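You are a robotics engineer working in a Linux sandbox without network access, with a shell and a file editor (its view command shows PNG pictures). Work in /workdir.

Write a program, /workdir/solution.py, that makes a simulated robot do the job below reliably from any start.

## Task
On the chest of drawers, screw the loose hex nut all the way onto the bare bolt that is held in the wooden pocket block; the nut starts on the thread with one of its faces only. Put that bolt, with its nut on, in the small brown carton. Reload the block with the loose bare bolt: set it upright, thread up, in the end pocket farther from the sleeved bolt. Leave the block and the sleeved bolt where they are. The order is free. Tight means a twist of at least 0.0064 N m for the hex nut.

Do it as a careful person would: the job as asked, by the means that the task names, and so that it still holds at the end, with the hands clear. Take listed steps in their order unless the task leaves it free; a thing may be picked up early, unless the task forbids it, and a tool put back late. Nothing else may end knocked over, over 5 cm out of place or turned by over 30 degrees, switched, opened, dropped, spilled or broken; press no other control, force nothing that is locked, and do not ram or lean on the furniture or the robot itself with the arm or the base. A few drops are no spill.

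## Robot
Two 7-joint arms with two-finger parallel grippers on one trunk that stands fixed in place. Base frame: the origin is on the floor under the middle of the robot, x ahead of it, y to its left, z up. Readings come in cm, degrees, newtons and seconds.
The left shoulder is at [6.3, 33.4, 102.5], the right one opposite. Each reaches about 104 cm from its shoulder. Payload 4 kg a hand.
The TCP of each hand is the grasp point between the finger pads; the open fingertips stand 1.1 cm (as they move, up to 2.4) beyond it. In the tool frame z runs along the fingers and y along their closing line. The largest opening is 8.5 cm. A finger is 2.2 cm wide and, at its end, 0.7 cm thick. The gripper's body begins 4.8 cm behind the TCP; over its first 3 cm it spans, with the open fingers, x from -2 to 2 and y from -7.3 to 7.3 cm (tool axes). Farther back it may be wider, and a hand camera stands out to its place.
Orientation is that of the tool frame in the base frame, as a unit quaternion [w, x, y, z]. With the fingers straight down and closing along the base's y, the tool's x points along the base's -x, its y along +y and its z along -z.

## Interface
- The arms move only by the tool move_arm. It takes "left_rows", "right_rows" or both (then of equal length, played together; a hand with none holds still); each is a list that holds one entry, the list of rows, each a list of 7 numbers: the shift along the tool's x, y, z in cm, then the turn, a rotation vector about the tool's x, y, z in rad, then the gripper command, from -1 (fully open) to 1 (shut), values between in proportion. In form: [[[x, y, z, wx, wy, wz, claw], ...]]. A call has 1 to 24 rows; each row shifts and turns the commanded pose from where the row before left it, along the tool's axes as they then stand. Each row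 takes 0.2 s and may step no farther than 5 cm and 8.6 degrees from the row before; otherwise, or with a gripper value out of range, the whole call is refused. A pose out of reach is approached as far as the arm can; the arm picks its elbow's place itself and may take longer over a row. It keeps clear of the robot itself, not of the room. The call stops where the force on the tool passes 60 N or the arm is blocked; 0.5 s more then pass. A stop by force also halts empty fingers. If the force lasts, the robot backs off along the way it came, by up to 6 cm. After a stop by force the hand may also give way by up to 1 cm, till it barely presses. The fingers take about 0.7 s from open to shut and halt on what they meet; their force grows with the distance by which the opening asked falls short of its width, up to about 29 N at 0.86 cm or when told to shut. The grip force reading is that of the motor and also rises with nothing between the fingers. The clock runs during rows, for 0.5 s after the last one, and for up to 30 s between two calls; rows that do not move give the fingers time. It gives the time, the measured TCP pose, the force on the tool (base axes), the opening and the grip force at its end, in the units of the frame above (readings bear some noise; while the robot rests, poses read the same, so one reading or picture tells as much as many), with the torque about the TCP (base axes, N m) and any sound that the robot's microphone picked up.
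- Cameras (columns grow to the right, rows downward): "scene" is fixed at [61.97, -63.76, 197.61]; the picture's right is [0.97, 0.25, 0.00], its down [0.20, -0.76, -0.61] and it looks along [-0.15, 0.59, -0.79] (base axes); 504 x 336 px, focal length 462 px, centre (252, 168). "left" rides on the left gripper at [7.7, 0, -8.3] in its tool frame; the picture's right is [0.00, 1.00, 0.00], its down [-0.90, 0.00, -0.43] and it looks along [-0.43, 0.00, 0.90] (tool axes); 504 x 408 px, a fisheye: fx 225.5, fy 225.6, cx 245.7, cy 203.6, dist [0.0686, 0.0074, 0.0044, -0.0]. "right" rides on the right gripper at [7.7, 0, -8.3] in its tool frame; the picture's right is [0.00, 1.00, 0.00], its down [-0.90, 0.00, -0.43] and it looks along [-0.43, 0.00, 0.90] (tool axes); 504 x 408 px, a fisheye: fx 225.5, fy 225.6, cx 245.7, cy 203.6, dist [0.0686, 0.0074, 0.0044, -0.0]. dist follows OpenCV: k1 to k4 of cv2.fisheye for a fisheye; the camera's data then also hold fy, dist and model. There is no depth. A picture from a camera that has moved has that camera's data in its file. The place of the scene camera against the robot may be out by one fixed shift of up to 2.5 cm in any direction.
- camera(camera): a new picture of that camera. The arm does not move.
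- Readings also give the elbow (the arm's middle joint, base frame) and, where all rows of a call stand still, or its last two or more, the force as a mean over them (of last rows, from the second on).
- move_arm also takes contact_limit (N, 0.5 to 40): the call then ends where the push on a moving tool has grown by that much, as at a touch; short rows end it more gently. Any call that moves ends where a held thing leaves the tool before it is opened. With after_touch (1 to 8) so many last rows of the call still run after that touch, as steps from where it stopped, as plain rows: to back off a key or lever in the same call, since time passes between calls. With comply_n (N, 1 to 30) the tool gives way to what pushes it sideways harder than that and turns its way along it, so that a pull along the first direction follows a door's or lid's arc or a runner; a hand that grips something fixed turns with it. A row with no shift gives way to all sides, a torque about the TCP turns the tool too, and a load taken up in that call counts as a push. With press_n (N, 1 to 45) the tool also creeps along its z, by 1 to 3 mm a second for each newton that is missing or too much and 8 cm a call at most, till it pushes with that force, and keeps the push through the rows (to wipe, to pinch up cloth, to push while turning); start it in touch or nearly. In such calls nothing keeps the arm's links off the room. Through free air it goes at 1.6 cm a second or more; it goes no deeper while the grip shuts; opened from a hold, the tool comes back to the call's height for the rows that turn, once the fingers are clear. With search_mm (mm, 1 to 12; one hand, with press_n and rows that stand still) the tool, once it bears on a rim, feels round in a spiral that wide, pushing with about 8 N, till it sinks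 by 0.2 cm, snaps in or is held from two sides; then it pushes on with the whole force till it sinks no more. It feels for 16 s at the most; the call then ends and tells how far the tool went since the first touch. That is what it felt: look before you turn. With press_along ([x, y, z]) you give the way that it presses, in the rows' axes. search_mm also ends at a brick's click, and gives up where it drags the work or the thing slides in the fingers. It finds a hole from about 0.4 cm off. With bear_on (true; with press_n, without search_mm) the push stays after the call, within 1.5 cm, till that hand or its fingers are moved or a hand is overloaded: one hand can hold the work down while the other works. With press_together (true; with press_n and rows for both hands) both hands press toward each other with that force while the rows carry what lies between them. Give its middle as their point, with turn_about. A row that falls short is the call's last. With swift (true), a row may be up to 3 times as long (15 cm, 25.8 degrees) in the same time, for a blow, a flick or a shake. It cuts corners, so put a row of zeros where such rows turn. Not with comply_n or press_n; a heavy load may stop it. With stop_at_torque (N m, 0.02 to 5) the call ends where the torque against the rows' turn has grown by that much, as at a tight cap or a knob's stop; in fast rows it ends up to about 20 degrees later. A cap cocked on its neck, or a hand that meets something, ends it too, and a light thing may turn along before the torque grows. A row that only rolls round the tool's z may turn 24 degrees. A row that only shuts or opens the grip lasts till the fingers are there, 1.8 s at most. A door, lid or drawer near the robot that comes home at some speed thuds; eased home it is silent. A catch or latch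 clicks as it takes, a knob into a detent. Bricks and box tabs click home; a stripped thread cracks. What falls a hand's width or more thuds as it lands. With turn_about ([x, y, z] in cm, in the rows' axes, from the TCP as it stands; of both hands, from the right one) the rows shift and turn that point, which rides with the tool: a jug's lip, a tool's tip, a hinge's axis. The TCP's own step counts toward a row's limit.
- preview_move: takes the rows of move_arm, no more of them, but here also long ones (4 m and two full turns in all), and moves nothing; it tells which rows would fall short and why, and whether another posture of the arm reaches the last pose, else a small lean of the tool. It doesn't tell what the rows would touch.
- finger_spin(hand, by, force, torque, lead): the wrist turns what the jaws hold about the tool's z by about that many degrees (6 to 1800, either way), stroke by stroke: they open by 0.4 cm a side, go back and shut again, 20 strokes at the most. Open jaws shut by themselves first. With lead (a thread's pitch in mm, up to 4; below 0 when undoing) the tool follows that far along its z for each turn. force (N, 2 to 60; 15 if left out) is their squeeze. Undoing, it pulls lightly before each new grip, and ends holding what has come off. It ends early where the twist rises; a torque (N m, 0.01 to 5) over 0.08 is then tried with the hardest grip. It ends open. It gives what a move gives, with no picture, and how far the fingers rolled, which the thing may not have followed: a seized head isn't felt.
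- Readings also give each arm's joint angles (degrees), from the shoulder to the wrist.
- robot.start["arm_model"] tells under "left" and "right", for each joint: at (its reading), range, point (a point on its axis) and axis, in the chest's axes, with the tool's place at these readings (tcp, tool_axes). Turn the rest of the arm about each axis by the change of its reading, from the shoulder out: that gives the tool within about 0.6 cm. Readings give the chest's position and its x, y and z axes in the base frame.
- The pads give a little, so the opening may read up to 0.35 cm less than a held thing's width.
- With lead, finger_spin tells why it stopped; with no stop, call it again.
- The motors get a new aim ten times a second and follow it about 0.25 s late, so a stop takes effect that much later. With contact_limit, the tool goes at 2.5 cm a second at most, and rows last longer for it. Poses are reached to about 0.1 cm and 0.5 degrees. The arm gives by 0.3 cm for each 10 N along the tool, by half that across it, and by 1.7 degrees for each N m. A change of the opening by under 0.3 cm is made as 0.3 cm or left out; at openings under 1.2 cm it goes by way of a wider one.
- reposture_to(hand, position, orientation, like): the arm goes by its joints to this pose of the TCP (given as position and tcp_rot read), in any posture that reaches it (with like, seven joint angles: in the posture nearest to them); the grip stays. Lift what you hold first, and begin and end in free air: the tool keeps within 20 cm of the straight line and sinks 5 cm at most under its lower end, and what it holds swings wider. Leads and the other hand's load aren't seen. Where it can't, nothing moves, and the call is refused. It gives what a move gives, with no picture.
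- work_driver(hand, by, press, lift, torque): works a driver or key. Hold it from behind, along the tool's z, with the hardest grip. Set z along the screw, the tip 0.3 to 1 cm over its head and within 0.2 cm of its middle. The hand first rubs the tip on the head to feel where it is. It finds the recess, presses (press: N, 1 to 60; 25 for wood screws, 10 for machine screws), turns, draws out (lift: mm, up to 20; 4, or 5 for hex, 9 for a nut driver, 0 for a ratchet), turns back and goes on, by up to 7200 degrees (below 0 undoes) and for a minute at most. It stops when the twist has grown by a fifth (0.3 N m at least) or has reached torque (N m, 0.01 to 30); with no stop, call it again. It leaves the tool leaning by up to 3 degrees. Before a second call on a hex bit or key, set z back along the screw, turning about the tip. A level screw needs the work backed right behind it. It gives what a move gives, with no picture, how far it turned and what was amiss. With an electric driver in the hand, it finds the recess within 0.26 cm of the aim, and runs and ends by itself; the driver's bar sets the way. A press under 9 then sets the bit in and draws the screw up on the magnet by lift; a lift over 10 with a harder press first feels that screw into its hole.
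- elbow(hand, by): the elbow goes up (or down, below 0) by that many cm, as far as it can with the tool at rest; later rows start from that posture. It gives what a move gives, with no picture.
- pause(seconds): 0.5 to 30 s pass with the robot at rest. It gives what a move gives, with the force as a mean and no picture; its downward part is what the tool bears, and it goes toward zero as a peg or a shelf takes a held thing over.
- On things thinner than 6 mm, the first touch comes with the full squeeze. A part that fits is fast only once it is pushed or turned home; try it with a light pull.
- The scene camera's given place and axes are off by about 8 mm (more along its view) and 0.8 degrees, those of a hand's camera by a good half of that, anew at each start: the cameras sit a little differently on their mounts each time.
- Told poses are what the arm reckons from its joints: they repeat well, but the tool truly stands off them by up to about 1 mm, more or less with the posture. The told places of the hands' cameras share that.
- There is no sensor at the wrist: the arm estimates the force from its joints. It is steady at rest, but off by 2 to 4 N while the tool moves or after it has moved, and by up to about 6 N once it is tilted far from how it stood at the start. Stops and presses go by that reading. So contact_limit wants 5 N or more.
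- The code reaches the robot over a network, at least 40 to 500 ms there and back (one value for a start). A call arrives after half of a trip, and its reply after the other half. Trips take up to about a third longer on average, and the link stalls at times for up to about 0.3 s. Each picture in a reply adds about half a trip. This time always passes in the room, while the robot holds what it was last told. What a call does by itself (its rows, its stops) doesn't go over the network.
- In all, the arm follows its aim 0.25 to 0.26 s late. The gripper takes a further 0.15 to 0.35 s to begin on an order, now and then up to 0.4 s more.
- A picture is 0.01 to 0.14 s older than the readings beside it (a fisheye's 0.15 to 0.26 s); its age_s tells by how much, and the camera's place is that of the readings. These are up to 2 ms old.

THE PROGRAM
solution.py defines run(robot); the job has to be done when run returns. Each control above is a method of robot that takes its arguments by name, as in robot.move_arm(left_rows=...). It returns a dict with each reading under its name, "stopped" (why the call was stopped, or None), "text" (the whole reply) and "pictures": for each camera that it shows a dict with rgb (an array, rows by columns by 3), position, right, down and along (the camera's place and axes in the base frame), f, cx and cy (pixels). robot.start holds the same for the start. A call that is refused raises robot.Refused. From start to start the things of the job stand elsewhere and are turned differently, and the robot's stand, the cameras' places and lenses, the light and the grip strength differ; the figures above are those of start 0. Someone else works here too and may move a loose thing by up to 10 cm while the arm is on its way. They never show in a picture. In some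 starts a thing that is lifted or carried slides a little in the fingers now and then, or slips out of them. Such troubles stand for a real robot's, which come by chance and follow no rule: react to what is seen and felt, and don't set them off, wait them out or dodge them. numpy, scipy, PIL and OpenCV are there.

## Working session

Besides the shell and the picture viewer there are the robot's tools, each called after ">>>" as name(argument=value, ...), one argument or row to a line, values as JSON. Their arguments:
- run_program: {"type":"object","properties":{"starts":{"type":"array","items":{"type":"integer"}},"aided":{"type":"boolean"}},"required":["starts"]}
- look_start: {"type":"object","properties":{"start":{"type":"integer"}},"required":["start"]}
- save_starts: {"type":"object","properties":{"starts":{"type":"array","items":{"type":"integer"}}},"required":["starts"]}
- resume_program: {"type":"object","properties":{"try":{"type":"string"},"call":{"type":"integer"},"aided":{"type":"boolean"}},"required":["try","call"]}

Start 0 reads:
clock: 0.0
left_position: [36.3, 9.93, 121.91]
left_tcp_rot: [0.0, 0.0, 1.0, 0.0]
left_force: [0.0, 0.0, 0.0]
left_moment: [0.0, 0.0, 0.0]
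left_finger_gap: 8.51
left_gripper_force: 0.1
left_joint angles: [35.3, 11.1, -2.5, 62.1, 0.5, 106.8, 142.4]
left_elbow: [12.89, 28.81, 143.8]
right_position: [32.25, -19.32, 119.07]
right_tcp_rot: [0.0, 0.0, 1.0, 0.0]
right_force: [0.0, 0.0, 0.0]
right_moment: [0.0, 0.0, 0.0]
right_finger_gap: 8.51
right_gripper_force: 0.0
right_joint angles: [27.1, -1.8, -0.2, 81.7, 0.0, 100.1, 152.8]
right_elbow: [5.1, -34.1, 144.5]
chest position: [0.0, 0.01, 102.48]
chest axes: [[1.0, 0.0002, 0.0], [-0.0002, 1.0, 0.0], [0.0, 0.0, 1.0]]
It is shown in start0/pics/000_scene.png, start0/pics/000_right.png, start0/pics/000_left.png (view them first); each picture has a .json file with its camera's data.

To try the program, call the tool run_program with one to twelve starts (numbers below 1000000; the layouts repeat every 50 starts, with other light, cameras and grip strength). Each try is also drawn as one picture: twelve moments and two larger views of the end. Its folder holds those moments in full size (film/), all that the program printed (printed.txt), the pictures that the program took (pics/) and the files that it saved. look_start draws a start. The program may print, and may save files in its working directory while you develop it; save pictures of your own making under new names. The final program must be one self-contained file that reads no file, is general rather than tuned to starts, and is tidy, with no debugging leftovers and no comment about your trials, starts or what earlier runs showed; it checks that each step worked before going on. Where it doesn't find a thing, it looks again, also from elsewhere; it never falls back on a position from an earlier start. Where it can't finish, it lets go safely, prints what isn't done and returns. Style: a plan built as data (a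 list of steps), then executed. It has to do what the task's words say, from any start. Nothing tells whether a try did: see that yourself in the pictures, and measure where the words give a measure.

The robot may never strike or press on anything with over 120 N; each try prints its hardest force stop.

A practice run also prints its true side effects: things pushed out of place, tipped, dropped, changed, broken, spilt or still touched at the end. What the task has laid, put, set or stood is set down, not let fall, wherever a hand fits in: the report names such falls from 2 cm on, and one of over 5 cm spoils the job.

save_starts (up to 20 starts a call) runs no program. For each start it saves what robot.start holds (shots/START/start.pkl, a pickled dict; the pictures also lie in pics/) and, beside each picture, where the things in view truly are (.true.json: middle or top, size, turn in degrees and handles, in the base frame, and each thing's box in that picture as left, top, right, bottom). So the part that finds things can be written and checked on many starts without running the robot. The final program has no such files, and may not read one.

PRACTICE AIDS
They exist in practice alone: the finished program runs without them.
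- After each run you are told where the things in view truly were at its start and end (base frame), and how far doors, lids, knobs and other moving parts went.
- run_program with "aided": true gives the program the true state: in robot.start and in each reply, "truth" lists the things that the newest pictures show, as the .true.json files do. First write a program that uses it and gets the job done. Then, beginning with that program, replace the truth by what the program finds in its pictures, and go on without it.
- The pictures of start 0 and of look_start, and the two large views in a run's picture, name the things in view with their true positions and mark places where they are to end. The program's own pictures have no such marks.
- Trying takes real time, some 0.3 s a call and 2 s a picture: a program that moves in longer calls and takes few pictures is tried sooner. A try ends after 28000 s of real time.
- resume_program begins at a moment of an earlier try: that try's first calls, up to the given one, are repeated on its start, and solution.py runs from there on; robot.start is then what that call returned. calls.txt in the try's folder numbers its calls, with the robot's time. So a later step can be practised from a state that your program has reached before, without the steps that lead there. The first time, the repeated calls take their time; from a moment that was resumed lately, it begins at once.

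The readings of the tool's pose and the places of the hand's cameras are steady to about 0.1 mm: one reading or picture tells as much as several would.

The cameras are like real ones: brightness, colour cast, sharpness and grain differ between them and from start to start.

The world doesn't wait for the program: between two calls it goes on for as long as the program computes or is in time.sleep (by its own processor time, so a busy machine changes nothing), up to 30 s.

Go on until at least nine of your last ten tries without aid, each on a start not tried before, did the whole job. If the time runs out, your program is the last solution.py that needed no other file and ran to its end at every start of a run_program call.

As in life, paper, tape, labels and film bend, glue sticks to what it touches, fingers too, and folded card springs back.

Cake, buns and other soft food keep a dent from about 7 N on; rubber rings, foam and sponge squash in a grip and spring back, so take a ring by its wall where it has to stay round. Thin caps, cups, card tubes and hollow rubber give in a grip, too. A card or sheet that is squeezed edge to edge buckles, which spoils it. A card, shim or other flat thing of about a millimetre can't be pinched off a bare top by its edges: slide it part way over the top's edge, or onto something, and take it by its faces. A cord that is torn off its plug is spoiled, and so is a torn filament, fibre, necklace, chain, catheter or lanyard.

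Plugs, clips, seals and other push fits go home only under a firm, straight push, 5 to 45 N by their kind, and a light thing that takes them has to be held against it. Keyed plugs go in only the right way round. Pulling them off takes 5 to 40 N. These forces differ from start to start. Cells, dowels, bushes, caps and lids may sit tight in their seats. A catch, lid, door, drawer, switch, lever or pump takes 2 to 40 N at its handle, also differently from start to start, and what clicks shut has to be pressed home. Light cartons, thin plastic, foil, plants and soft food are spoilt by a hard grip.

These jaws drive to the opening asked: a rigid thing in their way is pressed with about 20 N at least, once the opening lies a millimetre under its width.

```bash
cd /workdir && ls -laR . | head -50 && cat start0/pics/*.json && nproc && free -g && python3 -V && pip list 2>/dev/null
```

```text
.:
total 16
drwxr-xr-x  4 agent agent 4096 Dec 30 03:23 .
drwxr-xr-x 22 root  root  4096 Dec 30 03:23 ..
drwxr-xr-x  2 agent agent 4096 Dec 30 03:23 pics
drwxr-xr-x  3 agent agent 4096 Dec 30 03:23 start0

./pics:
total 8
drwxr-xr-x 2 agent agent 4096 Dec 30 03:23 .
drwxr-xr-x 4 agent agent 4096 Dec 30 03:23 ..

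./start0:
total 12
drwxr-xr-x 3 agent agent 4096 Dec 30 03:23 .
drwxr-xr-x 4 agent agent 4096 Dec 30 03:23 ..
drwxr-xr-x 2 agent agent 4096 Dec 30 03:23 pics

./start0/pics:
total 864
drwxr-xr-x 2 agent agent   4096 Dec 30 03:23 .
drwxr-xr-x 3 agent agent   4096 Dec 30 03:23 ..
-rw-r--r-- 1 agent agent    265 Jan  1  1970 000_left.json
-rw-r--r-- 1 agent agent 301635 Jan  1  1970 000_left.png
-rw-r--r-- 1 agent agent    266 Jan  1  1970 000_right.json
-rw-r--r-- 1 agent agent 275002 Jan  1  1970 000_right.png
-rw-r--r-- 1 agent agent    195 Jan  1  1970 000_scene.json
-rw-r--r-- 1 agent agent 278573 Jan  1  1970 000_scene.png
{"position": [28.69, 9.91, 130.19], "right": [0.0004, 1.0, 0.0012], "down": [0.9032, -0.0008, 0.4293], "along": [0.4293, 0.0009, -0.9032], "f": 225.5, "cx": 245.7, "cy": 203.6, "fy": 225.6, "dist": [0.0686, 0.0074, 0.0044, -0.0], "model": "fisheye", "age_s": 0.231}{"position": [24.59, -19.25, 127.35], "right": [0.0007, 1.0, 0.0005], "down": [0.9035, -0.0008, 0.4287], "along": [0.4287, 0.0002, -0.9035], "f": 225.5, "cx": 245.7, "cy": 203.6, "fy": 225.6, "dist": [0.0686, 0.0074, 0.0044, -0.0], "model": "fisheye", "age_s": 0.23}{"position": [61.97, -63.76, 197.61], "right": [0.9674, 0.2532, 0.0], "down": [0.2002, -0.7649, -0.6122], "along": [-0.155, 0.5922, -0.7907], "f": 461.6, "cx": 252.0, "cy": 168.0, "age_s": 0.068}2
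               total        used        free      shared  buff/cache   available
Mem:               3           0           3           0           0           3
Swap:              0           0           0
Python 3.13.15
```

View /workdir/start0/pics/000_scene.png

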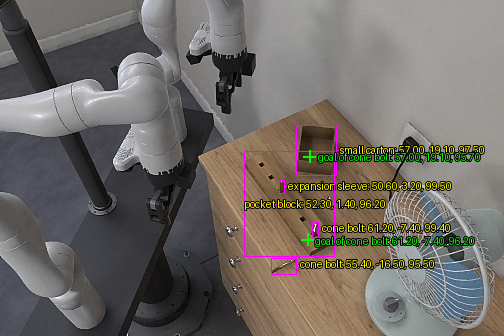

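View /workdir/start0/pics/000_right.png

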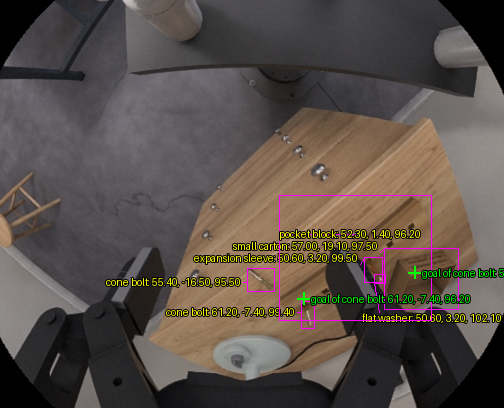

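View /workdir/start0/pics/000_left.png

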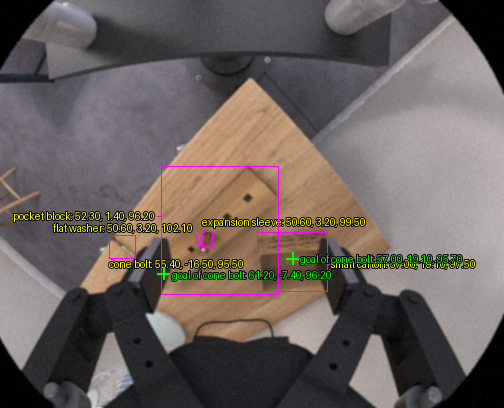

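>>> save_starts(
  starts=[0,1,2,3,4,5,6,7,8,9,10,11,12,13,14,15,16,17,18,19],
)

```text
shots/0: start.pkl, pics/000_scene.true.json, pics/000_right.true.json, pics/000_left.true.json
shots/1: start.pkl, pics/000_scene.true.json, pics/000_right.true.json, pics/000_left.true.json
shots/2: start.pkl, pics/000_scene.true.json, pics/000_right.true.json, pics/000_left.true.json
shots/3: start.pkl, pics/000_scene.true.json, pics/000_right.true.json, pics/000_left.true.json
shots/4: start.pkl, pics/000_scene.true.json, pics/000_right.true.json, pics/000_left.true.json
shots/5: start.pkl, pics/000_scene.true.json, pics/000_right.true.json, pics/000_left.true.json
shots/6: start.pkl, pics/000_scene.true.json, pics/000_right.true.json, pics/000_left.true.json
shots/7: start.pkl, pics/000_scene.true.json, pics/000_right.true.json, pics/000_left.true.json
shots/8: start.pkl, pics/000_scene.true.json, pics/000_right.true.json, pics/000_left.true.json
shots/9: start.pkl, pics/000_scene.true.json, pics/000_right.true.json, pics/000_left.true.json
shots/10: start.pkl, pics/000_scene.true.json, pics/000_right.true.json, pics/000_left.true.json
shots/11: start.pkl, pics/000_scene.true.json, pics/000_right.true.json, pics/000_left.true.json
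shots/12: start.pkl, pics/000_scene.true.json, pics/000_right.true.json, pics/000_left.true.json
shots/13: start.pkl, pics/000_scene.true.json, pics/000_right.true.json, pics/000_left.true.json
shots/14: start.pkl, pics/000_scene.true.json, pics/000_right.true.json, pics/000_left.true.json
shots/15: start.pkl, pics/000_scene.true.json, pics/000_right.true.json, pics/000_left.true.json
shots/16: start.pkl, pics/000_scene.true.json, pics/000_right.true.json, pics/000_left.true.json
shots/17: start.pkl, pics/000_scene.true.json, pics/000_right.true.json, pics/000_left.true.json
shots/18: start.pkl, pics/000_scene.true.json, pics/000_right.true.json, pics/000_left.true.json
shots/19: start.pkl, pics/000_scene.true.json, pics/000_right.true.json, pics/000_left.true.json
```

```bash
cd /workdir && ls -R shots/0 && for f in shots/0/pics/*.true.json; do echo $f; cat $f; echo; done; python3 -c "
import pickle
d=pickle.load(open('shots/0/start.pkl','rb'))
for k,v in d.items():
    if k=='pictures':
        for c,p in v.items(): print(c,{a:(b if a!='rgb' else b.shape) for a,b in p.items()})
    else: print(k,repr(v))
"; python3 -c "import cv2,scipy,numpy,PIL;print(cv2.__version__,scipy.__version__,numpy.__version__,PIL.__version__)"; python3 -c "import matplotlib" ; python3 -c "import torch"; python3 -c "import sklearn"; which gcc g++ cc
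```

```text
shots/0:
pics
start.pkl

shots/0/pics:
000_left.json
000_left.png
000_left.true.json
000_right.json
000_right.png
000_right.true.json
000_scene.json
000_scene.png
000_scene.true.json
shots/0/pics/000_left.true.json
{"time_s": 0.0, "things": [{"name": "cone bolt", "centre": [61.2, -7.4, 99.4], "size": [1.2, 1.2, 6.5], "yaw": 135.0, "tilt": 0, "foot_top_z": [96.2, 102.7]}, {"name": "small carton", "centre": [57.0, 19.1, 97.5], "size": [13.0, 9.5, 5.0], "yaw": -84.0, "tilt": 0, "foot_top_z": [95.0, 100.0], "box": [257, 232, 327, 291]}, {"name": "cone bolt", "centre": [55.4, -16.5, 95.5], "size": [1.2, 1.2, 6.5], "yaw": -45.0, "tilt": 92, "foot_top_z": [94.5, 96.4], "box": [109, 235, 135, 258]}, {"name": "first pocket of the block", "top": [61.2, -7.4, 96.2], "size": [1.3, 1.3], "yaw": 135.0}, {"name": "flat washer", "centre": [50.6, 3.2, 102.1], "size": [1.8, 1.8, 0.2], "yaw": -165.0, "tilt": 0, "foot_top_z": [102.0, 102.1], "box": [199, 246, 209, 255]}, {"name": "expansion sleeve", "centre": [50.6, 3.2, 99.5], "size": [1.2, 1.2, 5.0], "yaw": -165.0, "tilt": 0, "foot_top_z": [97.0, 102.0], "box": [202, 231, 212, 247]}, {"name": "pocket block", "centre": [52.3, 1.4, 96.2], "size": [32.0, 7.0, 2.4], "yaw": 135.0, "tilt": 0, "foot_top_z": [95.0, 97.4], "box": [161, 166, 278, 294]}]}
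shots/0/pics/000_right.true.json
{"time_s": 0.0, "things": [{"name": "cone bolt", "centre": [61.2, -7.4, 99.4], "size": [1.2, 1.2, 6.5], "yaw": 135.0, "tilt": 0, "foot_top_z": [96.2, 102.7], "box": [301, 301, 314, 328]}, {"name": "small carton", "centre": [57.0, 19.1, 97.5], "size": [13.0, 9.5, 5.0], "yaw": -84.0, "tilt": 0, "foot_top_z": [95.0, 100.0], "box": [384, 248, 458, 309]}, {"name": "cone bolt", "centre": [55.4, -16.5, 95.5], "size": [1.2, 1.2, 6.5], "yaw": -45.0, "tilt": 92, "foot_top_z": [94.5, 96.4], "box": [247, 268, 274, 291]}, {"name": "first pocket of the block", "top": [61.2, -7.4, 96.2], "size": [1.3, 1.3], "yaw": 135.0}, {"name": "flat washer", "centre": [50.6, 3.2, 102.1], "size": [1.8, 1.8, 0.2], "yaw": -165.0, "tilt": 0, "foot_top_z": [102.0, 102.1], "box": [374, 274, 385, 283]}, {"name": "expansion sleeve", "centre": [50.6, 3.2, 99.5], "size": [1.2, 1.2, 5.0], "yaw": -165.0, "tilt": 0, "foot_top_z": [97.0, 102.0], "box": [364, 257, 382, 282]}, {"name": "pocket block", "centre": [52.3, 1.4, 96.2], "size": [32.0, 7.0, 2.4], "yaw": 135.0, "tilt": 0, "foot_top_z": [95.0, 97.4], "box": [279, 195, 431, 320]}]}
shots/0/pics/000_scene.true.json
{"time_s": 0.0, "things": [{"name": "cone bolt", "centre": [61.2, -7.4, 99.4], "size": [1.2, 1.2, 6.5], "yaw": 135.0, "tilt": 0, "foot_top_z": [96.2, 102.7], "box": [312, 222, 318, 237]}, {"name": "small carton", "centre": [57.0, 19.1, 97.5], "size": [13.0, 9.5, 5.0], "yaw": -84.0, "tilt": 0, "foot_top_z": [95.0, 100.0], "box": [296, 125, 336, 175]}, {"name": "cone bolt", "centre": [55.4, -16.5, 95.5], "size": [1.2, 1.2, 6.5], "yaw": -45.0, "tilt": 92, "foot_top_z": [94.5, 96.4], "box": [271, 258, 296, 274]}, {"name": "first pocket of the block", "top": [61.2, -7.4, 96.2], "size": [1.3, 1.3], "yaw": 135.0}, {"name":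 "flat washer", "centre": [50.6, 3.2, 102.1], "size": [1.8, 1.8, 0.2], "yaw": -165.0, "tilt": 0, "foot_top_z": [102.0, 102.1]}, {"name": "expansion sleeve", "centre": [50.6, 3.2, 99.5], "size": [1.2, 1.2, 5.0], "yaw": -165.0, "tilt": 0, "foot_top_z": [97.0, 102.0], "box": [279, 180, 284, 193]}, {"name": "pocket block", "centre": [52.3, 1.4, 96.2], "size": [32.0, 7.0, 2.4], "yaw": 135.0, "tilt": 0, "foot_top_z": [95.0, 97.4], "box": [244, 151, 334, 256]}]}
stopped None
text 'clock: 0.0\nleft_position: [36.3, 9.93, 121.91]\nleft_tcp_rot: [0.0, 0.0, 1.0, 0.0]\nleft_force: [0.0, 0.0, 0.0]\nleft_moment: [0.0, 0.0, 0.0]\nleft_finger_gap: 8.51\nleft_gripper_force: 0.1\nleft_joint angles: [35.3, 11.1, -2.5, 62.1, 0.5, 106.8, 142.4]\nleft_elbow: [12.89, 28.81, 143.8]\nright_position: [32.25, -19.32, 119.07]\nright_tcp_rot: [0.0, 0.0, 1.0, 0.0]\nright_force: [0.0, 0.0, 0.0]\nright_moment: [0.0, 0.0, 0.0]\nright_finger_gap: 8.51\nright_gripper_force: 0.0\nright_joint angles: [27.1, -1.8, -0.2, 81.7, 0.0, 100.1, 152.8]\nright_elbow: [5.1, -34.1, 144.5]\nchest position: [0.0, 0.01, 102.48]\nchest axes: [[1.0, 0.0002, 0.0], [-0.0002, 1.0, 0.0], [0.0, 0.0, 1.0]]'
clock 0.0
left_position [36.3, 9.93, 121.91]
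left_tcp_rot [0.0, 0.0, 1.0, 0.0]
left_force [0.0, 0.0, 0.0]
left_moment [0.0, 0.0, 0.0]
left_finger_gap 8.51
left_gripper_force 0.1
left_joint angles [35.3, 11.1, -2.5, 62.1, 0.5, 106.8, 142.4]
left_elbow [12.89, 28.81, 143.8]
right_position [32.25, -19.32, 119.07]
right_tcp_rot [0.0, 0.0, 1.0, 0.0]
right_force [0.0, 0.0, 0.0]
right_moment [0.0, 0.0, 0.0]
right_finger_gap 8.51
right_gripper_force 0.0
right_joint angles [27.1, -1.8, -0.2, 81.7, 0.0, 100.1, 152.8]
right_elbow [5.1, -34.1, 144.5]
chest position [0.0, 0.01, 102.48]
chest axes [[1.0, 0.0002, 0.0], [-0.0002, 1.0, 0.0], [0.0, 0.0, 1.0]]
scene {'position': array([ 61.97, -63.76, 197.61]), 'right': array([0.9674, 0.2532, 0.    ]), 'down': array([ 0.2002, -0.7649, -0.6122]), 'along': array([-0.155 ,  0.5922, -0.7907]), 'f': 461.6, 'cx': 252.0, 'cy': 168.0, 'age_s': 0.068, 'rgb': (336, 504, 3)}
right {'position': array([ 24.59, -19.25, 127.35]), 'right': array([7.e-04, 1.e+00, 5.e-04]), 'down': array([ 9.035e-01, -8.000e-04,  4.287e-01]), 'along': array([ 4.287e-01,  2.000e-04, -9.035e-01]), 'f': 225.5, 'cx': 245.7, 'cy': 203.6, 'fy': 225.6, 'dist': array([ 0.0686,  0.0074,  0.0044, -0.    ]), 'model': 'fisheye', 'age_s': 0.23, 'rgb': (408, 504, 3)}
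left {'position': array([ 28.69,   9.91, 130.19]), 'right': array([4.0e-04, 1.0e+00, 1.2e-03]), 'down': array([ 9.032e-01, -8.000e-04,  4.293e-01]), 'along': array([ 4.293e-01,  9.000e-04, -9.032e-01]), 'f': 225.5, 'cx': 245.7, 'cy': 203.6, 'fy': 225.6, 'dist': array([ 0.0686,  0.0074,  0.0044, -0.    ]), 'model': 'fisheye', 'age_s': 0.231, 'rgb': (408, 504, 3)}
arm_model {'left': {'at': [35.33, 11.07, -2.46, 62.15, 0.49, 106.82, 142.39], 'range': [[-175.0, 175.0], [-126.0, 126.0], [-175.0, 175.0], [2.0, 145.0], [-175.0, 175.0], [-117.0, 117.0], [-175.0, 175.0]], 'point': [[6.0, 33.0, -12.84], [6.31, 33.44, 0.0], [9.98, 31.62, 20.65], [12.88, 28.78, 41.3], [28.3, 16.11, 47.33], [36.33, 9.91, 50.39], [36.31, 9.9, 33.64]], 'axis': [[0.0, 0.0, -1.0], [0.5782, 0.8159, 0.0], [0.1567, -0.111, 0.9814], [0.612, 0.7908, -0.0082], [0.7586, -0.584, 0.2889], [0.61, 0.7924, 0.0], [-0.0004, 0.0003, -1.0]], 'slides': [False, False, False, False, False, False, False], 'tcp': [36.3, 9.9, 19.44], 'tool_axes': [[-1.0, -0.0003, 0.0004], [-0.0003, 1.0, 0.0003], [-0.0004, 0.0003, -1.0]]}, 'right': {'at': [27.07, -1.8, -0.16, 81.72, 0.0, 100.11, 152.78], 'range': [[-175.0, 175.0], [-126.0, 126.0], [-175.0, 175.0], [2.0, 145.0], [-175.0, 175.0], [-117.0, 117.0], [-175.0, 175.0]], 'point': [[6.0, -33.0, -12.84], [6.24, -33.48, 0.0], [5.95, -34.35, 21.03], [5.06, -34.08, 42.06], [23.02, -24.13, 45.7], [32.29, -19.34, 47.56], [32.27, -19.33, 30.81]], 'axis': [[0.0, 0.0, 1.0], [-0.4551, 0.8904, 0.0], [0.028, 0.0143, -0.9995], [-0.4576, 0.8892, -0.0001], [-0.8755, -0.4505, -0.175], [-0.4576, 0.8892, 0.0], [0.0004, 0.0003, 1.0]], 'slides': [False, False, False, False, False, False, False], 'tcp': [32.26, -19.33, 16.61], 'tool_axes': [[-1.0, -0.0002, 0.0004], [-0.0002, 1.0, -0.0003], [-0.0004, -0.0003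, -1.0]]}}
4.12.0 1.16.1 2.3.5 12.3.0Traceback (most recent call last):
  File "<string>", line 1, in <module>
    import matplotlib
ModuleNotFoundError: No module named 'matplotlib'
Traceback (most recent call last):
  File "<string>", line 1, in <module>
    import torch
ModuleNotFoundError: No module named 'torch'
Traceback (most recent call last):
  File "<string>", line 1, in <module>
    import sklearn
ModuleNotFoundError: No module named 'sklearn'
which: no gcc in (/usr/local/sbin:/usr/local/bin:/usr/sbin:/usr/bin:/sbin:/bin)
which: no g++ in (/usr/local/sbin:/usr/local/bin:/usr/sbin:/usr/bin:/sbin:/bin)
which: no cc in (/usr/local/sbin:/usr/local/bin:/usr/sbin:/usr/bin:/sbin:/bin)
```

>>> save_starts(
  starts=[20,21,22,23,24,25,26,27,28,29,30,31,32,33,34,35,36,37,38,39],
)

```text
shots/20: start.pkl, pics/000_scene.true.json, pics/000_right.true.json, pics/000_left.true.json
shots/21: start.pkl, pics/000_scene.true.json, pics/000_right.true.json, pics/000_left.true.json
shots/22: start.pkl, pics/000_scene.true.json, pics/000_right.true.json, pics/000_left.true.json
shots/23: start.pkl, pics/000_scene.true.json, pics/000_right.true.json, pics/000_left.true.json
shots/24: start.pkl, pics/000_scene.true.json, pics/000_right.true.json, pics/000_left.true.json
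shots/25: start.pkl, pics/000_scene.true.json, pics/000_right.true.json, pics/000_left.true.json
shots/26: start.pkl, pics/000_scene.true.json, pics/000_right.true.json, pics/000_left.true.json
shots/27: start.pkl, pics/000_scene.true.json, pics/000_right.true.json, pics/000_left.true.json
shots/28: start.pkl, pics/000_scene.true.json, pics/000_right.true.json, pics/000_left.true.json
shots/29: start.pkl, pics/000_scene.true.json, pics/000_right.true.json, pics/000_left.true.json
shots/30: start.pkl, pics/000_scene.true.json, pics/000_right.true.json, pics/000_left.true.json
shots/31: start.pkl, pics/000_scene.true.json, pics/000_right.true.json, pics/000_left.true.json
shots/32: start.pkl, pics/000_scene.true.json, pics/000_right.true.json, pics/000_left.true.json
shots/33: start.pkl, pics/000_scene.true.json, pics/000_right.true.json, pics/000_left.true.json
shots/34: start.pkl, pics/000_scene.true.json, pics/000_right.true.json, pics/000_left.true.json
shots/35: start.pkl, pics/000_scene.true.json, pics/000_right.true.json, pics/000_left.true.json
shots/36: start.pkl, pics/000_scene.true.json, pics/000_right.true.json, pics/000_left.true.json
shots/37: start.pkl, pics/000_scene.true.json, pics/000_right.true.json, pics/000_left.true.json
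shots/38: start.pkl, pics/000_scene.true.json, pics/000_right.true.json, pics/000_left.true.json
shots/39: start.pkl, pics/000_scene.true.json, pics/000_right.true.json, pics/000_left.true.json
```

```bash
cd /workdir && cat > summ.py <<'E'
import json,glob,pickle,sys
for s in sorted(int(p.split('/')[1]) for p in glob.glob('shots/*')):
    seen={}
    for c in ('scene','left','right'):
        for t in json.load(open(f'shots/{s}/pics/000_{c}.true.json'))['things']:
            key=(t['name'],tuple(t.get('centre',t.get('top'))))
            seen.setdefault(key,[t,''])
            if 'box' in t: seen[key][1]+=c[0]
    d=pickle.load(open(f'shots/{s}/start.pkl','rb'))
    print('---',s,d['left_position'],d['right_position'],d['chest position'],d['pictures']['scene']['position'])
    for k in sorted(seen):
        t,c=seen[k]
        print('   ',k[0],k[1],t['size'],'yaw',t['yaw'],'tilt',t.get('tilt'),t.get('foot_top_z'),c,{a:b for a,b in t.items() if a not in('name','centre','top','size','yaw','tilt','foot_top_z','box')} or '')
E
python3 summ.py | head -190
```

```text
--- 0 [36.3, 9.93, 121.91] [32.25, -19.32, 119.07] [0.0, 0.01, 102.48] [ 61.97 -63.76 197.61]
    cone bolt (55.4, -16.5, 95.5) [1.2, 1.2, 6.5] yaw -45.0 tilt 92 [94.5, 96.4] slr 
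    cone bolt (61.2, -7.4, 99.4) [1.2, 1.2, 6.5] yaw 135.0 tilt 0 [96.2, 102.7] sr 
    expansion sleeve (50.6, 3.2, 99.5) [1.2, 1.2, 5.0] yaw -165.0 tilt 0 [97.0, 102.0] slr 
    first pocket of the block (61.2, -7.4, 96.2) [1.3, 1.3] yaw 135.0 tilt None None  
    flat washer (50.6, 3.2, 102.1) [1.8, 1.8, 0.2] yaw -165.0 tilt 0 [102.0, 102.1] lr 
    pocket block (52.3, 1.4, 96.2) [32.0, 7.0, 2.4] yaw 135.0 tilt 0 [95.0, 97.4] slr 
    small carton (57.0, 19.1, 97.5) [13.0, 9.5, 5.0] yaw -84.0 tilt 0 [95.0, 100.0] slr 
--- 1 [35.93, 11.39, 119.09] [31.91, -19.83, 124.91] [0.01, 0.01, 102.49] [ 55.09 -87.57 179.89]
    cone bolt (55.4, -23.6, 95.5) [1.2, 1.2, 6.5] yaw -45.0 tilt 92 [94.5, 96.4] slr 
    cone bolt (61.2, -14.5, 99.4) [1.2, 1.2, 6.5] yaw 135.0 tilt 0 [96.2, 102.7] sr 
    expansion sleeve (50.6, -3.9, 99.5) [1.2, 1.2, 5.0] yaw -165.0 tilt 0 [97.0, 102.0] s 
    first pocket of the block (61.2, -14.5, 96.2) [1.3, 1.3] yaw 135.0 tilt None None  
    hex nut (62.9, -2.1, 95.3) [1.6, 1.4, 0.6] yaw 45.0 tilt 0 [95.0, 95.6] l 
    pocket block (52.3, -5.6, 96.2) [32.0, 7.0, 2.4] yaw 135.0 tilt 0 [95.0, 97.4] slr 
    small carton (51.0, 17.2, 97.5) [13.0, 9.5, 5.0] yaw -67.0 tilt 0 [95.0, 100.0] slr 
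--- 2 [35.38, 12.87, 119.13] [31.05, -21.31, 121.39] [-0.0, -0.01, 102.49] [ 94.23 -65.85 187.56]
    cone bolt (55.4, -23.6, 95.5) [1.2, 1.2, 6.5] yaw -45.0 tilt 92 [94.5, 96.4] slr 
    cone bolt (61.2, -14.5, 99.4) [1.2, 1.2, 6.5] yaw 135.0 tilt 0 [96.2, 102.7] sr 
    expansion sleeve (50.6, -3.9, 99.5) [1.2, 1.2, 5.0] yaw -165.0 tilt 0 [97.0, 102.0] s 
    first pocket of the block (61.2, -14.5, 96.2) [1.3, 1.3] yaw 135.0 tilt None None  
    hex nut (62.9, -2.1, 95.3) [1.6, 1.4, 0.6] yaw 45.0 tilt 0 [95.0, 95.6] sl 
    pocket block (52.3, -5.6, 96.2) [32.0, 7.0, 2.4] yaw 135.0 tilt 0 [95.0, 97.4] slr 
    small carton (55.4, 18.7, 97.5) [13.0, 9.5, 5.0] yaw -151.0 tilt 0 [95.0, 100.0] slr 
--- 3 [34.95, 13.88, 123.01] [33.12, -17.68, 119.1] [0.01, 0.0, 102.48] [ 56.96 -54.7  165.63]
    cone bolt (66.0, -20.1, 95.5) [1.2, 1.2, 6.5] yaw -45.0 tilt 92 [94.5, 96.4] slr 
    cone bolt (71.8, -10.9, 99.4) [1.2, 1.2, 6.5] yaw 135.0 tilt 0 [96.2, 102.7] sr 
    expansion sleeve (61.2, -0.3, 99.5) [1.2, 1.2, 5.0] yaw -165.0 tilt 0 [97.0, 102.0] slr 
    first pocket of the block (71.8, -10.9, 96.2) [1.3, 1.3] yaw 135.0 tilt None None  
    pocket block (62.9, -2.1, 96.2) [32.0, 7.0, 2.4] yaw 135.0 tilt 0 [95.0, 97.4] slr 
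    small carton (63.6, 24.7, 97.5) [13.0, 9.5, 5.0] yaw -15.0 tilt 0 [95.0, 100.0] slr 
--- 4 [36.35, 9.61, 119.11] [34.95, -14.01, 119.05] [0.01, 0.02, 102.48] [ 81.81 -47.65 154.46]
    cone bolt (51.9, -20.1, 95.5) [1.2, 1.2, 6.5] yaw -45.0 tilt 92 [94.5, 96.4] slr 
    cone bolt (57.6, -11.0, 99.4) [1.2, 1.2, 6.5] yaw 135.0 tilt 0 [96.2, 102.7] sr 
    desk fan plug (76.9, 13.3, 109.0) [3.6, 4.0, 4.3] yaw -45.0 tilt 90 [107.0, 111.0] s 
    expansion sleeve (47.0, -0.4, 99.5) [1.2, 1.2, 5.0] yaw -165.0 tilt 0 [97.0, 102.0] slr 
    first pocket of the block (57.6, -11.0, 96.2) [1.3, 1.3] yaw 135.0 tilt None None  
    flat washer (47.0, -0.4, 102.1) [1.8, 1.8, 0.2] yaw -165.0 tilt 0 [102.0, 102.1] l 
    hex nut (59.4, 1.4, 95.3) [1.6, 1.4, 0.6] yaw 45.0 tilt 0 [95.0, 95.6] slr 
    pocket block (48.8, -2.1, 96.2) [32.0, 7.0, 2.4] yaw 135.0 tilt 0 [95.0, 97.4] slr 
    small carton (50.3, 28.4, 97.5) [13.0, 9.5, 5.0] yaw 36.0 tilt 0 [95.0, 100.0] slr 
--- 5 [36.73, 7.98, 119.08] [32.83, -18.28, 119.09] [-0.01, -0.0, 102.48] [ 84.4  -28.52 171.51]
    cone bolt (55.4, -23.6, 95.5) [1.2, 1.2, 6.5] yaw -45.0 tilt 92 [94.5, 96.4] slr 
    cone bolt (61.2, -14.5, 99.4) [1.2, 1.2, 6.5] yaw 135.0 tilt 0 [96.2, 102.7] sr 
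    desk fan plug (80.5, 9.8, 109.0) [3.6, 4.0, 4.3] yaw -45.0 tilt 90 [107.0, 111.0] s 
    expansion sleeve (50.6, -3.9, 99.5) [1.2, 1.2, 5.0] yaw -165.0 tilt 0 [97.0, 102.0] sl 
    first pocket of the block (61.2, -14.5, 96.2) [1.3, 1.3] yaw 135.0 tilt None None  
    flat washer (50.6, -3.9, 102.1) [1.8, 1.8, 0.2] yaw -165.0 tilt 0 [102.0, 102.1] s 
    hex nut (62.9, -2.1, 95.3) [1.6, 1.4, 0.6] yaw 45.0 tilt 0 [95.0, 95.6] slr 
    pocket block (52.3, -5.6, 96.2) [32.0, 7.0, 2.4] yaw 135.0 tilt 0 [95.0, 97.4] slr 
    small carton (52.3, 17.6, 97.5) [13.0, 9.5, 5.0] yaw 139.0 tilt 0 [95.0, 100.0] slr 
--- 6 [35.86, 11.35, 121.66] [38.66, -24.89, 119.13] [-0.0, -0.01, 102.47] [ 68.76 -57.69 156.14]
    cone bolt (55.4, -23.6, 95.5) [1.2, 1.2, 6.5] yaw -45.0 tilt 92 [94.5, 96.4] slr 
    cone bolt (61.2, -14.5, 99.4) [1.2, 1.2, 6.5] yaw 135.0 tilt 0 [96.2, 102.7] slr Traceback (most recent call last):
  File "/workdir/summ.py", line 13, in <module>
    print('   ',k[0],k[1],t['size'],'yaw',t['yaw'],'tilt',t.get('tilt'),t.get('foot_top_z'),c,{a:b for a,b in t.items() if a not in('name','centre','top','size','yaw','tilt','foot_top_z','box')} or '')
                          ~^^^^^^^^
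KeyError: 'size'
```

>>> save_starts(
  starts=[40,41,42,43,44,45,46,47,48,49],
)

```text
shots/40: start.pkl, pics/000_scene.true.json, pics/000_right.true.json, pics/000_left.true.json
shots/41: start.pkl, pics/000_scene.true.json, pics/000_right.true.json, pics/000_left.true.json
shots/42: start.pkl, pics/000_scene.true.json, pics/000_right.true.json, pics/000_left.true.json
shots/43: start.pkl, pics/000_scene.true.json, pics/000_right.true.json, pics/000_left.true.json
shots/44: start.pkl, pics/000_scene.true.json, pics/000_right.true.json, pics/000_left.true.json
shots/45: start.pkl, pics/000_scene.true.json, pics/000_right.true.json, pics/000_left.true.json
shots/46: start.pkl, pics/000_scene.true.json, pics/000_right.true.json, pics/000_left.true.json
shots/47: start.pkl, pics/000_scene.true.json, pics/000_right.true.json, pics/000_left.true.json
shots/48: start.pkl, pics/000_scene.true.json, pics/000_right.true.json, pics/000_left.true.json
shots/49: start.pkl, pics/000_scene.true.json, pics/000_right.true.json, pics/000_left.true.json
```

```bash
cd /workdir && cat > summ.py <<'E'
import json,glob,pickle,sys
other=set()
for s in sorted(int(p.split('/')[1]) for p in glob.glob('shots/*')):
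    seen={}
    for c in ('scene','left','right'):
        for t in json.load(open(f'shots/{s}/pics/000_{c}.true.json'))['things']:
            key=(t['name'],tuple(t.get('centre',t.get('top',[]))))
            seen.setdefault(key,[t,''])
            if 'box' in t: seen[key][1]+=c[0]
    d=pickle.load(open(f'shots/{s}/start.pkl','rb'))
    out=f'{s:2d} '
    for k in sorted(seen):
        t,c=seen[k]
        n=k[0]
        if n=='cone bolt': out+=f"{'L' if t['tilt']>45 else 'B'}{k[1]}{t['yaw']:.0f} "
        elif n=='hex nut': out+=f"N{k[1]}{t['yaw']:.0f},{t['tilt']} "
        elif n=='pocket block': out+=f"P{k[1][:2]}{t['yaw']:.0f} "
        elif n=='small carton': out+=f"C{k[1][:2]}{t['yaw']:.0f} "
        elif n=='expansion sleeve': out+=f"S{k[1][:2]} "
        elif n in('flat washer','first pocket of the block'): pass
        else: other.add((s,json.dumps(t)))
    print(out)
for o in sorted(other): print(o)
E
python3 summ.py
```

```text
 0 L(55.4, -16.5, 95.5)-45 B(61.2, -7.4, 99.4)135 S(50.6, 3.2) P(52.3, 1.4)135 C(57.0, 19.1)-84 
 1 L(55.4, -23.6, 95.5)-45 B(61.2, -14.5, 99.4)135 S(50.6, -3.9) N(62.9, -2.1, 95.3)45,0 P(52.3, -5.6)135 C(51.0, 17.2)-67 
 2 L(55.4, -23.6, 95.5)-45 B(61.2, -14.5, 99.4)135 S(50.6, -3.9) N(62.9, -2.1, 95.3)45,0 P(52.3, -5.6)135 C(55.4, 18.7)-151 
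 3 L(66.0, -20.1, 95.5)-45 B(71.8, -10.9, 99.4)135 S(61.2, -0.3) P(62.9, -2.1)135 C(63.6, 24.7)-15 
 4 L(51.9, -20.1, 95.5)-45 B(57.6, -11.0, 99.4)135 S(47.0, -0.4) N(59.4, 1.4, 95.3)45,0 P(48.8, -2.1)135 C(50.3, 28.4)36 
 5 L(55.4, -23.6, 95.5)-45 B(61.2, -14.5, 99.4)135 S(50.6, -3.9) N(62.9, -2.1, 95.3)45,0 P(52.3, -5.6)135 C(52.3, 17.6)139 
 6 L(55.4, -23.6, 95.5)-45 B(61.2, -14.5, 99.4)135 S(50.6, -3.9) N(62.9, -2.1, 95.3)45,0 P(52.3, -5.6)135 C(56.8, 25.4)41 
 7 L(62.5, -16.5, 95.5)-45 B(68.2, -7.4, 99.4)135 S(57.6, 3.2) P(59.4, 1.4)135 C(70.1, 23.3)98 
 8 L(59.0, -20.1, 95.5)-45 B(64.7, -10.9, 99.4)135 S(54.1, -0.3) N(66.5, 1.4, 95.3)45,0 P(55.9, -2.1)135 C(59.8, 24.1)-104 
 9 L(66.0, -20.1, 95.5)-45 B(71.8, -10.9, 99.4)135 S(61.2, -0.3) P(62.9, -2.1)135 C(67.7, 19.0)167 
10 L(51.9, -20.1, 95.5)-45 B(57.6, -10.9, 99.4)135 S(47.0, -0.3) N(59.4, 1.4, 95.3)45,0 P(48.8, -2.1)135 C(53.7, 19.0)13 
11 L(62.5, -23.6, 95.5)-45 B(68.2, -14.5, 99.4)135 S(57.6, -3.9) N(70.0, -2.1, 95.3)45,0 P(59.4, -5.6)135 C(55.1, 18.9)21 
12 L(66.0, -20.1, 95.5)-45 B(71.8, -10.9, 99.4)135 S(61.2, -0.3) P(62.9, -2.1)135 C(63.8, 17.1)-63 
13 L(55.4, -23.6, 95.5)-45 B(61.2, -14.5, 99.4)135 S(50.6, -3.9) N(62.9, -2.1, 95.3)45,0 P(52.3, -5.7)135 C(63.6, 14.5)56 
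14 L(62.5, -16.5, 95.5)-45 B(68.2, -7.4, 99.4)135 S(57.6, 3.2) P(59.4, 1.4)135 C(68.1, 20.2)-8 
15 L(59.0, -13.0, 95.5)-45 B(64.7, -3.9, 99.4)135 S(54.1, 6.7) N(66.5, 8.5, 95.3)45,0 P(55.9, 4.9)135 C(55.8, 27.1)-178 
16 L(66.0, -20.1, 95.5)-45 B(71.8, -10.9, 99.4)135 S(61.2, -0.3) P(62.9, -2.1)135 C(63.0, 19.6)91 
17 L(51.9, -20.1, 95.5)-45 B(57.6, -10.9, 99.4)135 S(47.0, -0.3) N(59.4, 1.4, 95.3)45,0 P(48.8, -2.1)135 C(55.6, 18.1)-56 
18 L(59.0, -27.2, 95.5)-45 B(64.7, -18.0, 99.4)135 S(54.1, -7.4) N(66.5, -5.6, 95.3)45,0 P(55.9, -9.2)135 C(68.0, 11.3)-2 
19 L(55.4, -23.6, 95.5)-45 B(61.2, -14.5, 99.4)135 S(50.6, -3.9) N(62.9, -2.1, 95.3)45,0 P(52.3, -5.6)135 C(65.5, 15.1)139 
20 L(62.5, -23.6, 95.5)-45 B(68.2, -14.5, 99.4)135 S(57.6, -3.9) N(70.0, -2.1, 95.3)45,0 P(59.4, -5.6)135 C(64.0, 16.9)45 
21 L(59.0, -13.0, 95.5)-45 B(64.7, -3.9, 99.4)135 S(54.1, 6.7) N(66.5, 8.5, 95.3)45,0 P(55.9, 5.0)135 C(65.0, 28.8)80 
22 L(55.4, -23.6, 95.5)-45 B(61.2, -14.5, 99.4)135 S(50.6, -3.9) N(62.9, -2.1, 95.3)45,0 P(52.3, -5.6)135 C(65.5, 11.2)43 
23 L(62.5, -23.6, 95.5)-45 B(68.2, -14.5, 99.4)135 S(57.6, -3.9) N(70.0, -2.1, 95.3)45,0 P(59.4, -5.6)135 C(54.0, 20.2)-135 
24 L(55.4, -23.6, 95.5)-45 B(61.2, -14.5, 99.4)135 S(50.6, -3.9) N(62.9, -2.1, 95.3)45,0 P(52.3, -5.6)135 C(48.9, 15.6)-69 
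25 L(59.0, -27.2, 95.5)-45 B(64.7, -18.0, 99.4)135 S(54.1, -7.4) N(66.5, -5.6, 95.3)45,0 P(55.9, -9.2)135 C(68.4, 13.5)111 
26 L(62.5, -23.6, 95.5)-45 B(68.2, -14.5, 99.4)135 S(57.6, -3.9) N(70.0, -2.1, 95.3)45,0 P(59.4, -5.6)135 C(60.4, 15.4)90 
27 L(51.9, -20.1, 95.5)-45 B(57.6, -10.9, 99.4)135 S(47.0, -0.3) N(59.4, 1.4, 95.3)45,0 P(48.8, -2.1)135 C(55.5, 11.8)-157 
28 L(55.4, -16.5, 95.5)-45 B(61.2, -7.4, 99.4)135 S(50.6, 3.2) N(62.9, 5.0, 95.3)45,0 P(52.3, 1.4)135 C(57.6, 14.5)-150 
29 L(62.5, -16.6, 95.5)-45 B(68.2, -7.4, 99.4)135 S(57.6, 3.2) P(59.4, 1.4)135 C(61.8, 27.2)47 
30 L(59.0, -27.2, 95.5)-45 B(64.7, -18.0, 99.4)135 S(54.1, -7.4) N(66.5, -5.6, 95.3)45,0 P(55.9, -9.2)135 C(69.4, 6.7)164 
31 L(62.5, -16.5, 95.5)-45 B(68.2, -7.4, 99.4)135 S(57.6, 3.2) N(70.0, 5.0, 95.3)45,0 P(59.4, 1.4)135 C(57.8, 21.6)-93 
32 L(62.5, -23.6, 95.5)-45 B(68.2, -14.5, 99.4)135 S(57.6, -3.9) N(70.0, -2.1, 95.3)45,0 P(59.4, -5.6)135 C(66.2, 18.1)-151 
33 L(59.0, -20.1, 95.5)-45 B(64.7, -10.9, 99.4)135 S(54.1, -0.3) N(66.5, 1.4, 95.3)45,0 P(55.9, -2.1)135 C(66.4, 20.4)5 
34 L(62.5, -16.5, 95.5)-45 B(68.2, -7.4, 99.4)135 S(57.6, 3.2) N(70.0, 5.0, 95.3)45,0 P(59.4, 1.4)135 C(74.7, 16.5)-40 
35 L(55.4, -16.6, 95.5)-45 B(61.2, -7.4, 99.4)135 S(50.6, 3.2) N(62.9, 4.9, 95.3)45,0 P(52.3, 1.4)135 C(53.7, 23.3)-82 
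36 L(62.5, -23.6, 95.5)-45 B(68.2, -14.5, 99.4)135 S(57.6, -3.9) N(70.0, -2.1, 95.3)45,0 P(59.4, -5.6)135 C(55.9, 16.1)-113 
37 L(59.0, -20.1, 95.5)-45 B(64.7, -11.0, 99.4)135 S(54.1, -0.4) N(66.5, 1.4, 95.3)45,0 P(55.9, -2.1)135 C(64.7, 16.6)72 
38 L(62.5, -16.5, 95.5)-45 B(68.2, -7.4, 99.4)135 S(57.6, 3.2) N(70.0, 5.0, 95.3)45,0 P(59.4, 1.4)135 C(58.1, 27.7)102 
39 L(59.0, -20.1, 95.5)-45 B(64.7, -10.9, 99.4)135 S(54.1, -0.3) N(66.5, 1.4, 95.3)45,0 P(55.9, -2.1)135 C(55.8, 18.2)123 
40 L(59.0, -20.1, 95.5)-45 B(64.7, -10.9, 99.4)135 S(54.1, -0.3) N(66.5, 1.4, 95.3)45,0 P(55.9, -2.1)135 C(68.4, 19.0)-149 
41 L(59.0, -13.0, 95.5)-45 B(64.7, -3.9, 99.4)135 S(54.1, 6.7) N(66.5, 8.5, 95.3)45,0 P(55.9, 4.9)135 C(70.0, 23.6)-113 
42 L(62.5, -16.6, 95.5)-45 B(68.2, -7.4, 99.4)135 S(57.6, 3.2) N(70.0, 4.9, 95.3)45,0 P(59.4, 1.4)135 C(75.6, 20.7)-139 
43 L(59.0, -20.1, 95.5)-45 B(64.7, -10.9, 99.4)135 S(54.1, -0.3) N(66.5, 1.4, 95.3)45,0 P(55.9, -2.1)135 C(52.4, 22.8)124 
44 L(59.0, -20.1, 95.5)-45 B(64.7, -10.9, 99.4)135 S(54.1, -0.3) N(66.5, 1.4, 95.3)45,0 P(55.9, -2.1)135 C(56.6, 18.7)157 
45 L(66.0, -20.1, 95.5)-45 B(71.8, -10.9, 99.4)135 S(61.2, -0.3) P(62.9, -2.1)135 C(75.4, 18.8)-96 
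46 L(59.0, -20.1, 95.5)-45 B(64.7, -10.9, 99.4)135 S(54.1, -0.3) N(66.5, 1.4, 95.3)45,0 P(55.9, -2.1)135 C(62.5, 20.4)18 
47 L(55.4, -16.5, 95.5)-45 B(61.2, -7.4, 99.4)135 S(50.6, 3.2) N(62.9, 5.0, 95.3)45,0 P(52.3, 1.4)135 C(64.3, 21.6)-93 
48 L(66.0, -20.1, 95.5)-45 B(71.8, -10.9, 99.4)135 S(61.2, -0.3) N(73.5, 1.4, 95.3)45,0 P(62.9, -2.1)135 C(62.9, 20.0)-86 
49 L(62.5, -16.6, 95.5)-45 B(68.2, -7.4, 99.4)135 S(57.6, 3.2) N(70.0, 4.9, 95.3)45,0 P(59.4, 1.4)135 C(70.6, 21.7)115 
(4, '{"name": "desk fan plug", "centre": [76.9, 13.3, 109.0], "size": [3.6, 4.0, 4.3], "yaw": -45.0, "tilt": 90, "foot_top_z": [107.0, 111.0], "box": [425, 183, 446, 210]}')
(5, '{"name": "desk fan plug", "centre": [80.5, 9.8, 109.0], "size": [3.6, 4.0, 4.3], "yaw": -45.0, "tilt": 90, "foot_top_z": [107.0, 111.0], "box": [412, 272, 434, 301]}')
(6, '{"name": "desk fan vanes", "centre": [82.6, -26.8, 121.5], "moves": "turns", "axis": [0.82, 0.57, 0.0], "pivot": [84.7, -25.3, 121.5], "now": 0.0, "shut_open": [0.0, 180.0], "box": [402, 178, 504, 336]}')
(6, '{"name": "sleeved and washered bolt", "centre": [50.6, -3.9, 99.4], "size": [1.2, 1.2, 6.5], "yaw": -165.0, "tilt": 0, "foot_top_z": [96.2, 102.7]}')
(10, '{"name": "desk fan plug", "centre": [76.9, 13.3, 109.0], "size": [3.6, 4.0, 4.3], "yaw": -45.0, "tilt": 90, "foot_top_z": [107.0, 111.0], "box": [403, 298, 428, 331]}')
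(13, '{"name": "desk fan plug", "centre": [80.5, 9.8, 109.0], "size": [3.6, 4.0, 4.3], "yaw": -45.0, "tilt": 90, "foot_top_z": [107.0, 111.0], "box": [420, 185, 445, 212]}')
(17, '{"name": "desk fan plug", "centre": [76.9, 13.3, 109.0], "size": [3.6, 4.0, 4.3], "yaw": -45.0, "tilt": 90, "foot_top_z": [107.0, 111.0], "box": [439, 234, 466, 269]}')
(19, '{"name": "desk fan plug", "centre": [80.5, 9.8, 109.0], "size": [3.6, 4.0, 4.3], "yaw": -45.0, "tilt": 90, "foot_top_z": [107.0, 111.0], "box": [361, 115, 381, 138]}')
(22, '{"name": "desk fan plug", "centre": [80.5, 9.8, 109.0], "size": [3.6, 4.0, 4.3], "yaw": -45.0, "tilt": 90, "foot_top_z": [107.0, 111.0], "box": [431, 142, 456, 171]}')
(24, '{"name": "desk fan plug", "centre": [80.5, 9.8, 109.0], "size": [3.6, 4.0, 4.3], "yaw": -45.0, "tilt": 90, "foot_top_z": [107.0, 111.0], "box": [465, 260, 494, 292]}')
(24, '{"name": "desk fan vanes", "centre": [82.6, -26.8, 121.5], "moves": "turns", "axis": [0.82, 0.57, 0.0], "pivot": [84.7, -25.3, 121.5], "now": 0.0, "shut_open": [0.0, 180.0]}')
(24, '{"name": "sleeved and washered bolt", "centre": [50.6, -3.9, 99.4], "size": [1.2, 1.2, 6.5], "yaw": -165.0, "tilt": 0, "foot_top_z": [96.2, 102.7]}')
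(27, '{"name": "desk fan plug", "centre": [76.9, 13.3, 109.0], "size": [3.6, 4.0, 4.3], "yaw": -45.0, "tilt": 90, "foot_top_z": [107.0, 111.0], "box": [458, 183, 488, 215]}')
(30, '{"name": "desk fan plug", "centre": [84.0, 6.2, 109.0], "size": [3.6, 4.0, 4.3], "yaw": -45.0, "tilt": 90, "foot_top_z": [107.0, 111.0], "box": [422, 207, 447, 239]}')
```

```bash
cd /workdir && mkdir -p v && python3 -c "
import cv2,numpy as np
def im(s,c): return cv2.imread(f'shots/{s}/pics/000_{c}.png')
cv2.imwrite('v/a.png',cv2.resize(im(4,'scene'),None,fx=3,fy=3,interpolation=cv2.INTER_CUBIC))
cv2.imwrite('v/b.png',np.vstack([np.hstack([im(s,'scene') for s in r]) for r in ((0,1,2),(3,5,6),(7,8,9),(10,11,12))]))
cv2.imwrite('v/c.png',np.vstack([np.hstack([im(s,c) for s in r]) for r in ((1,2,4),) for c in ('left','right')]))
"
```

```text
(no output)
```

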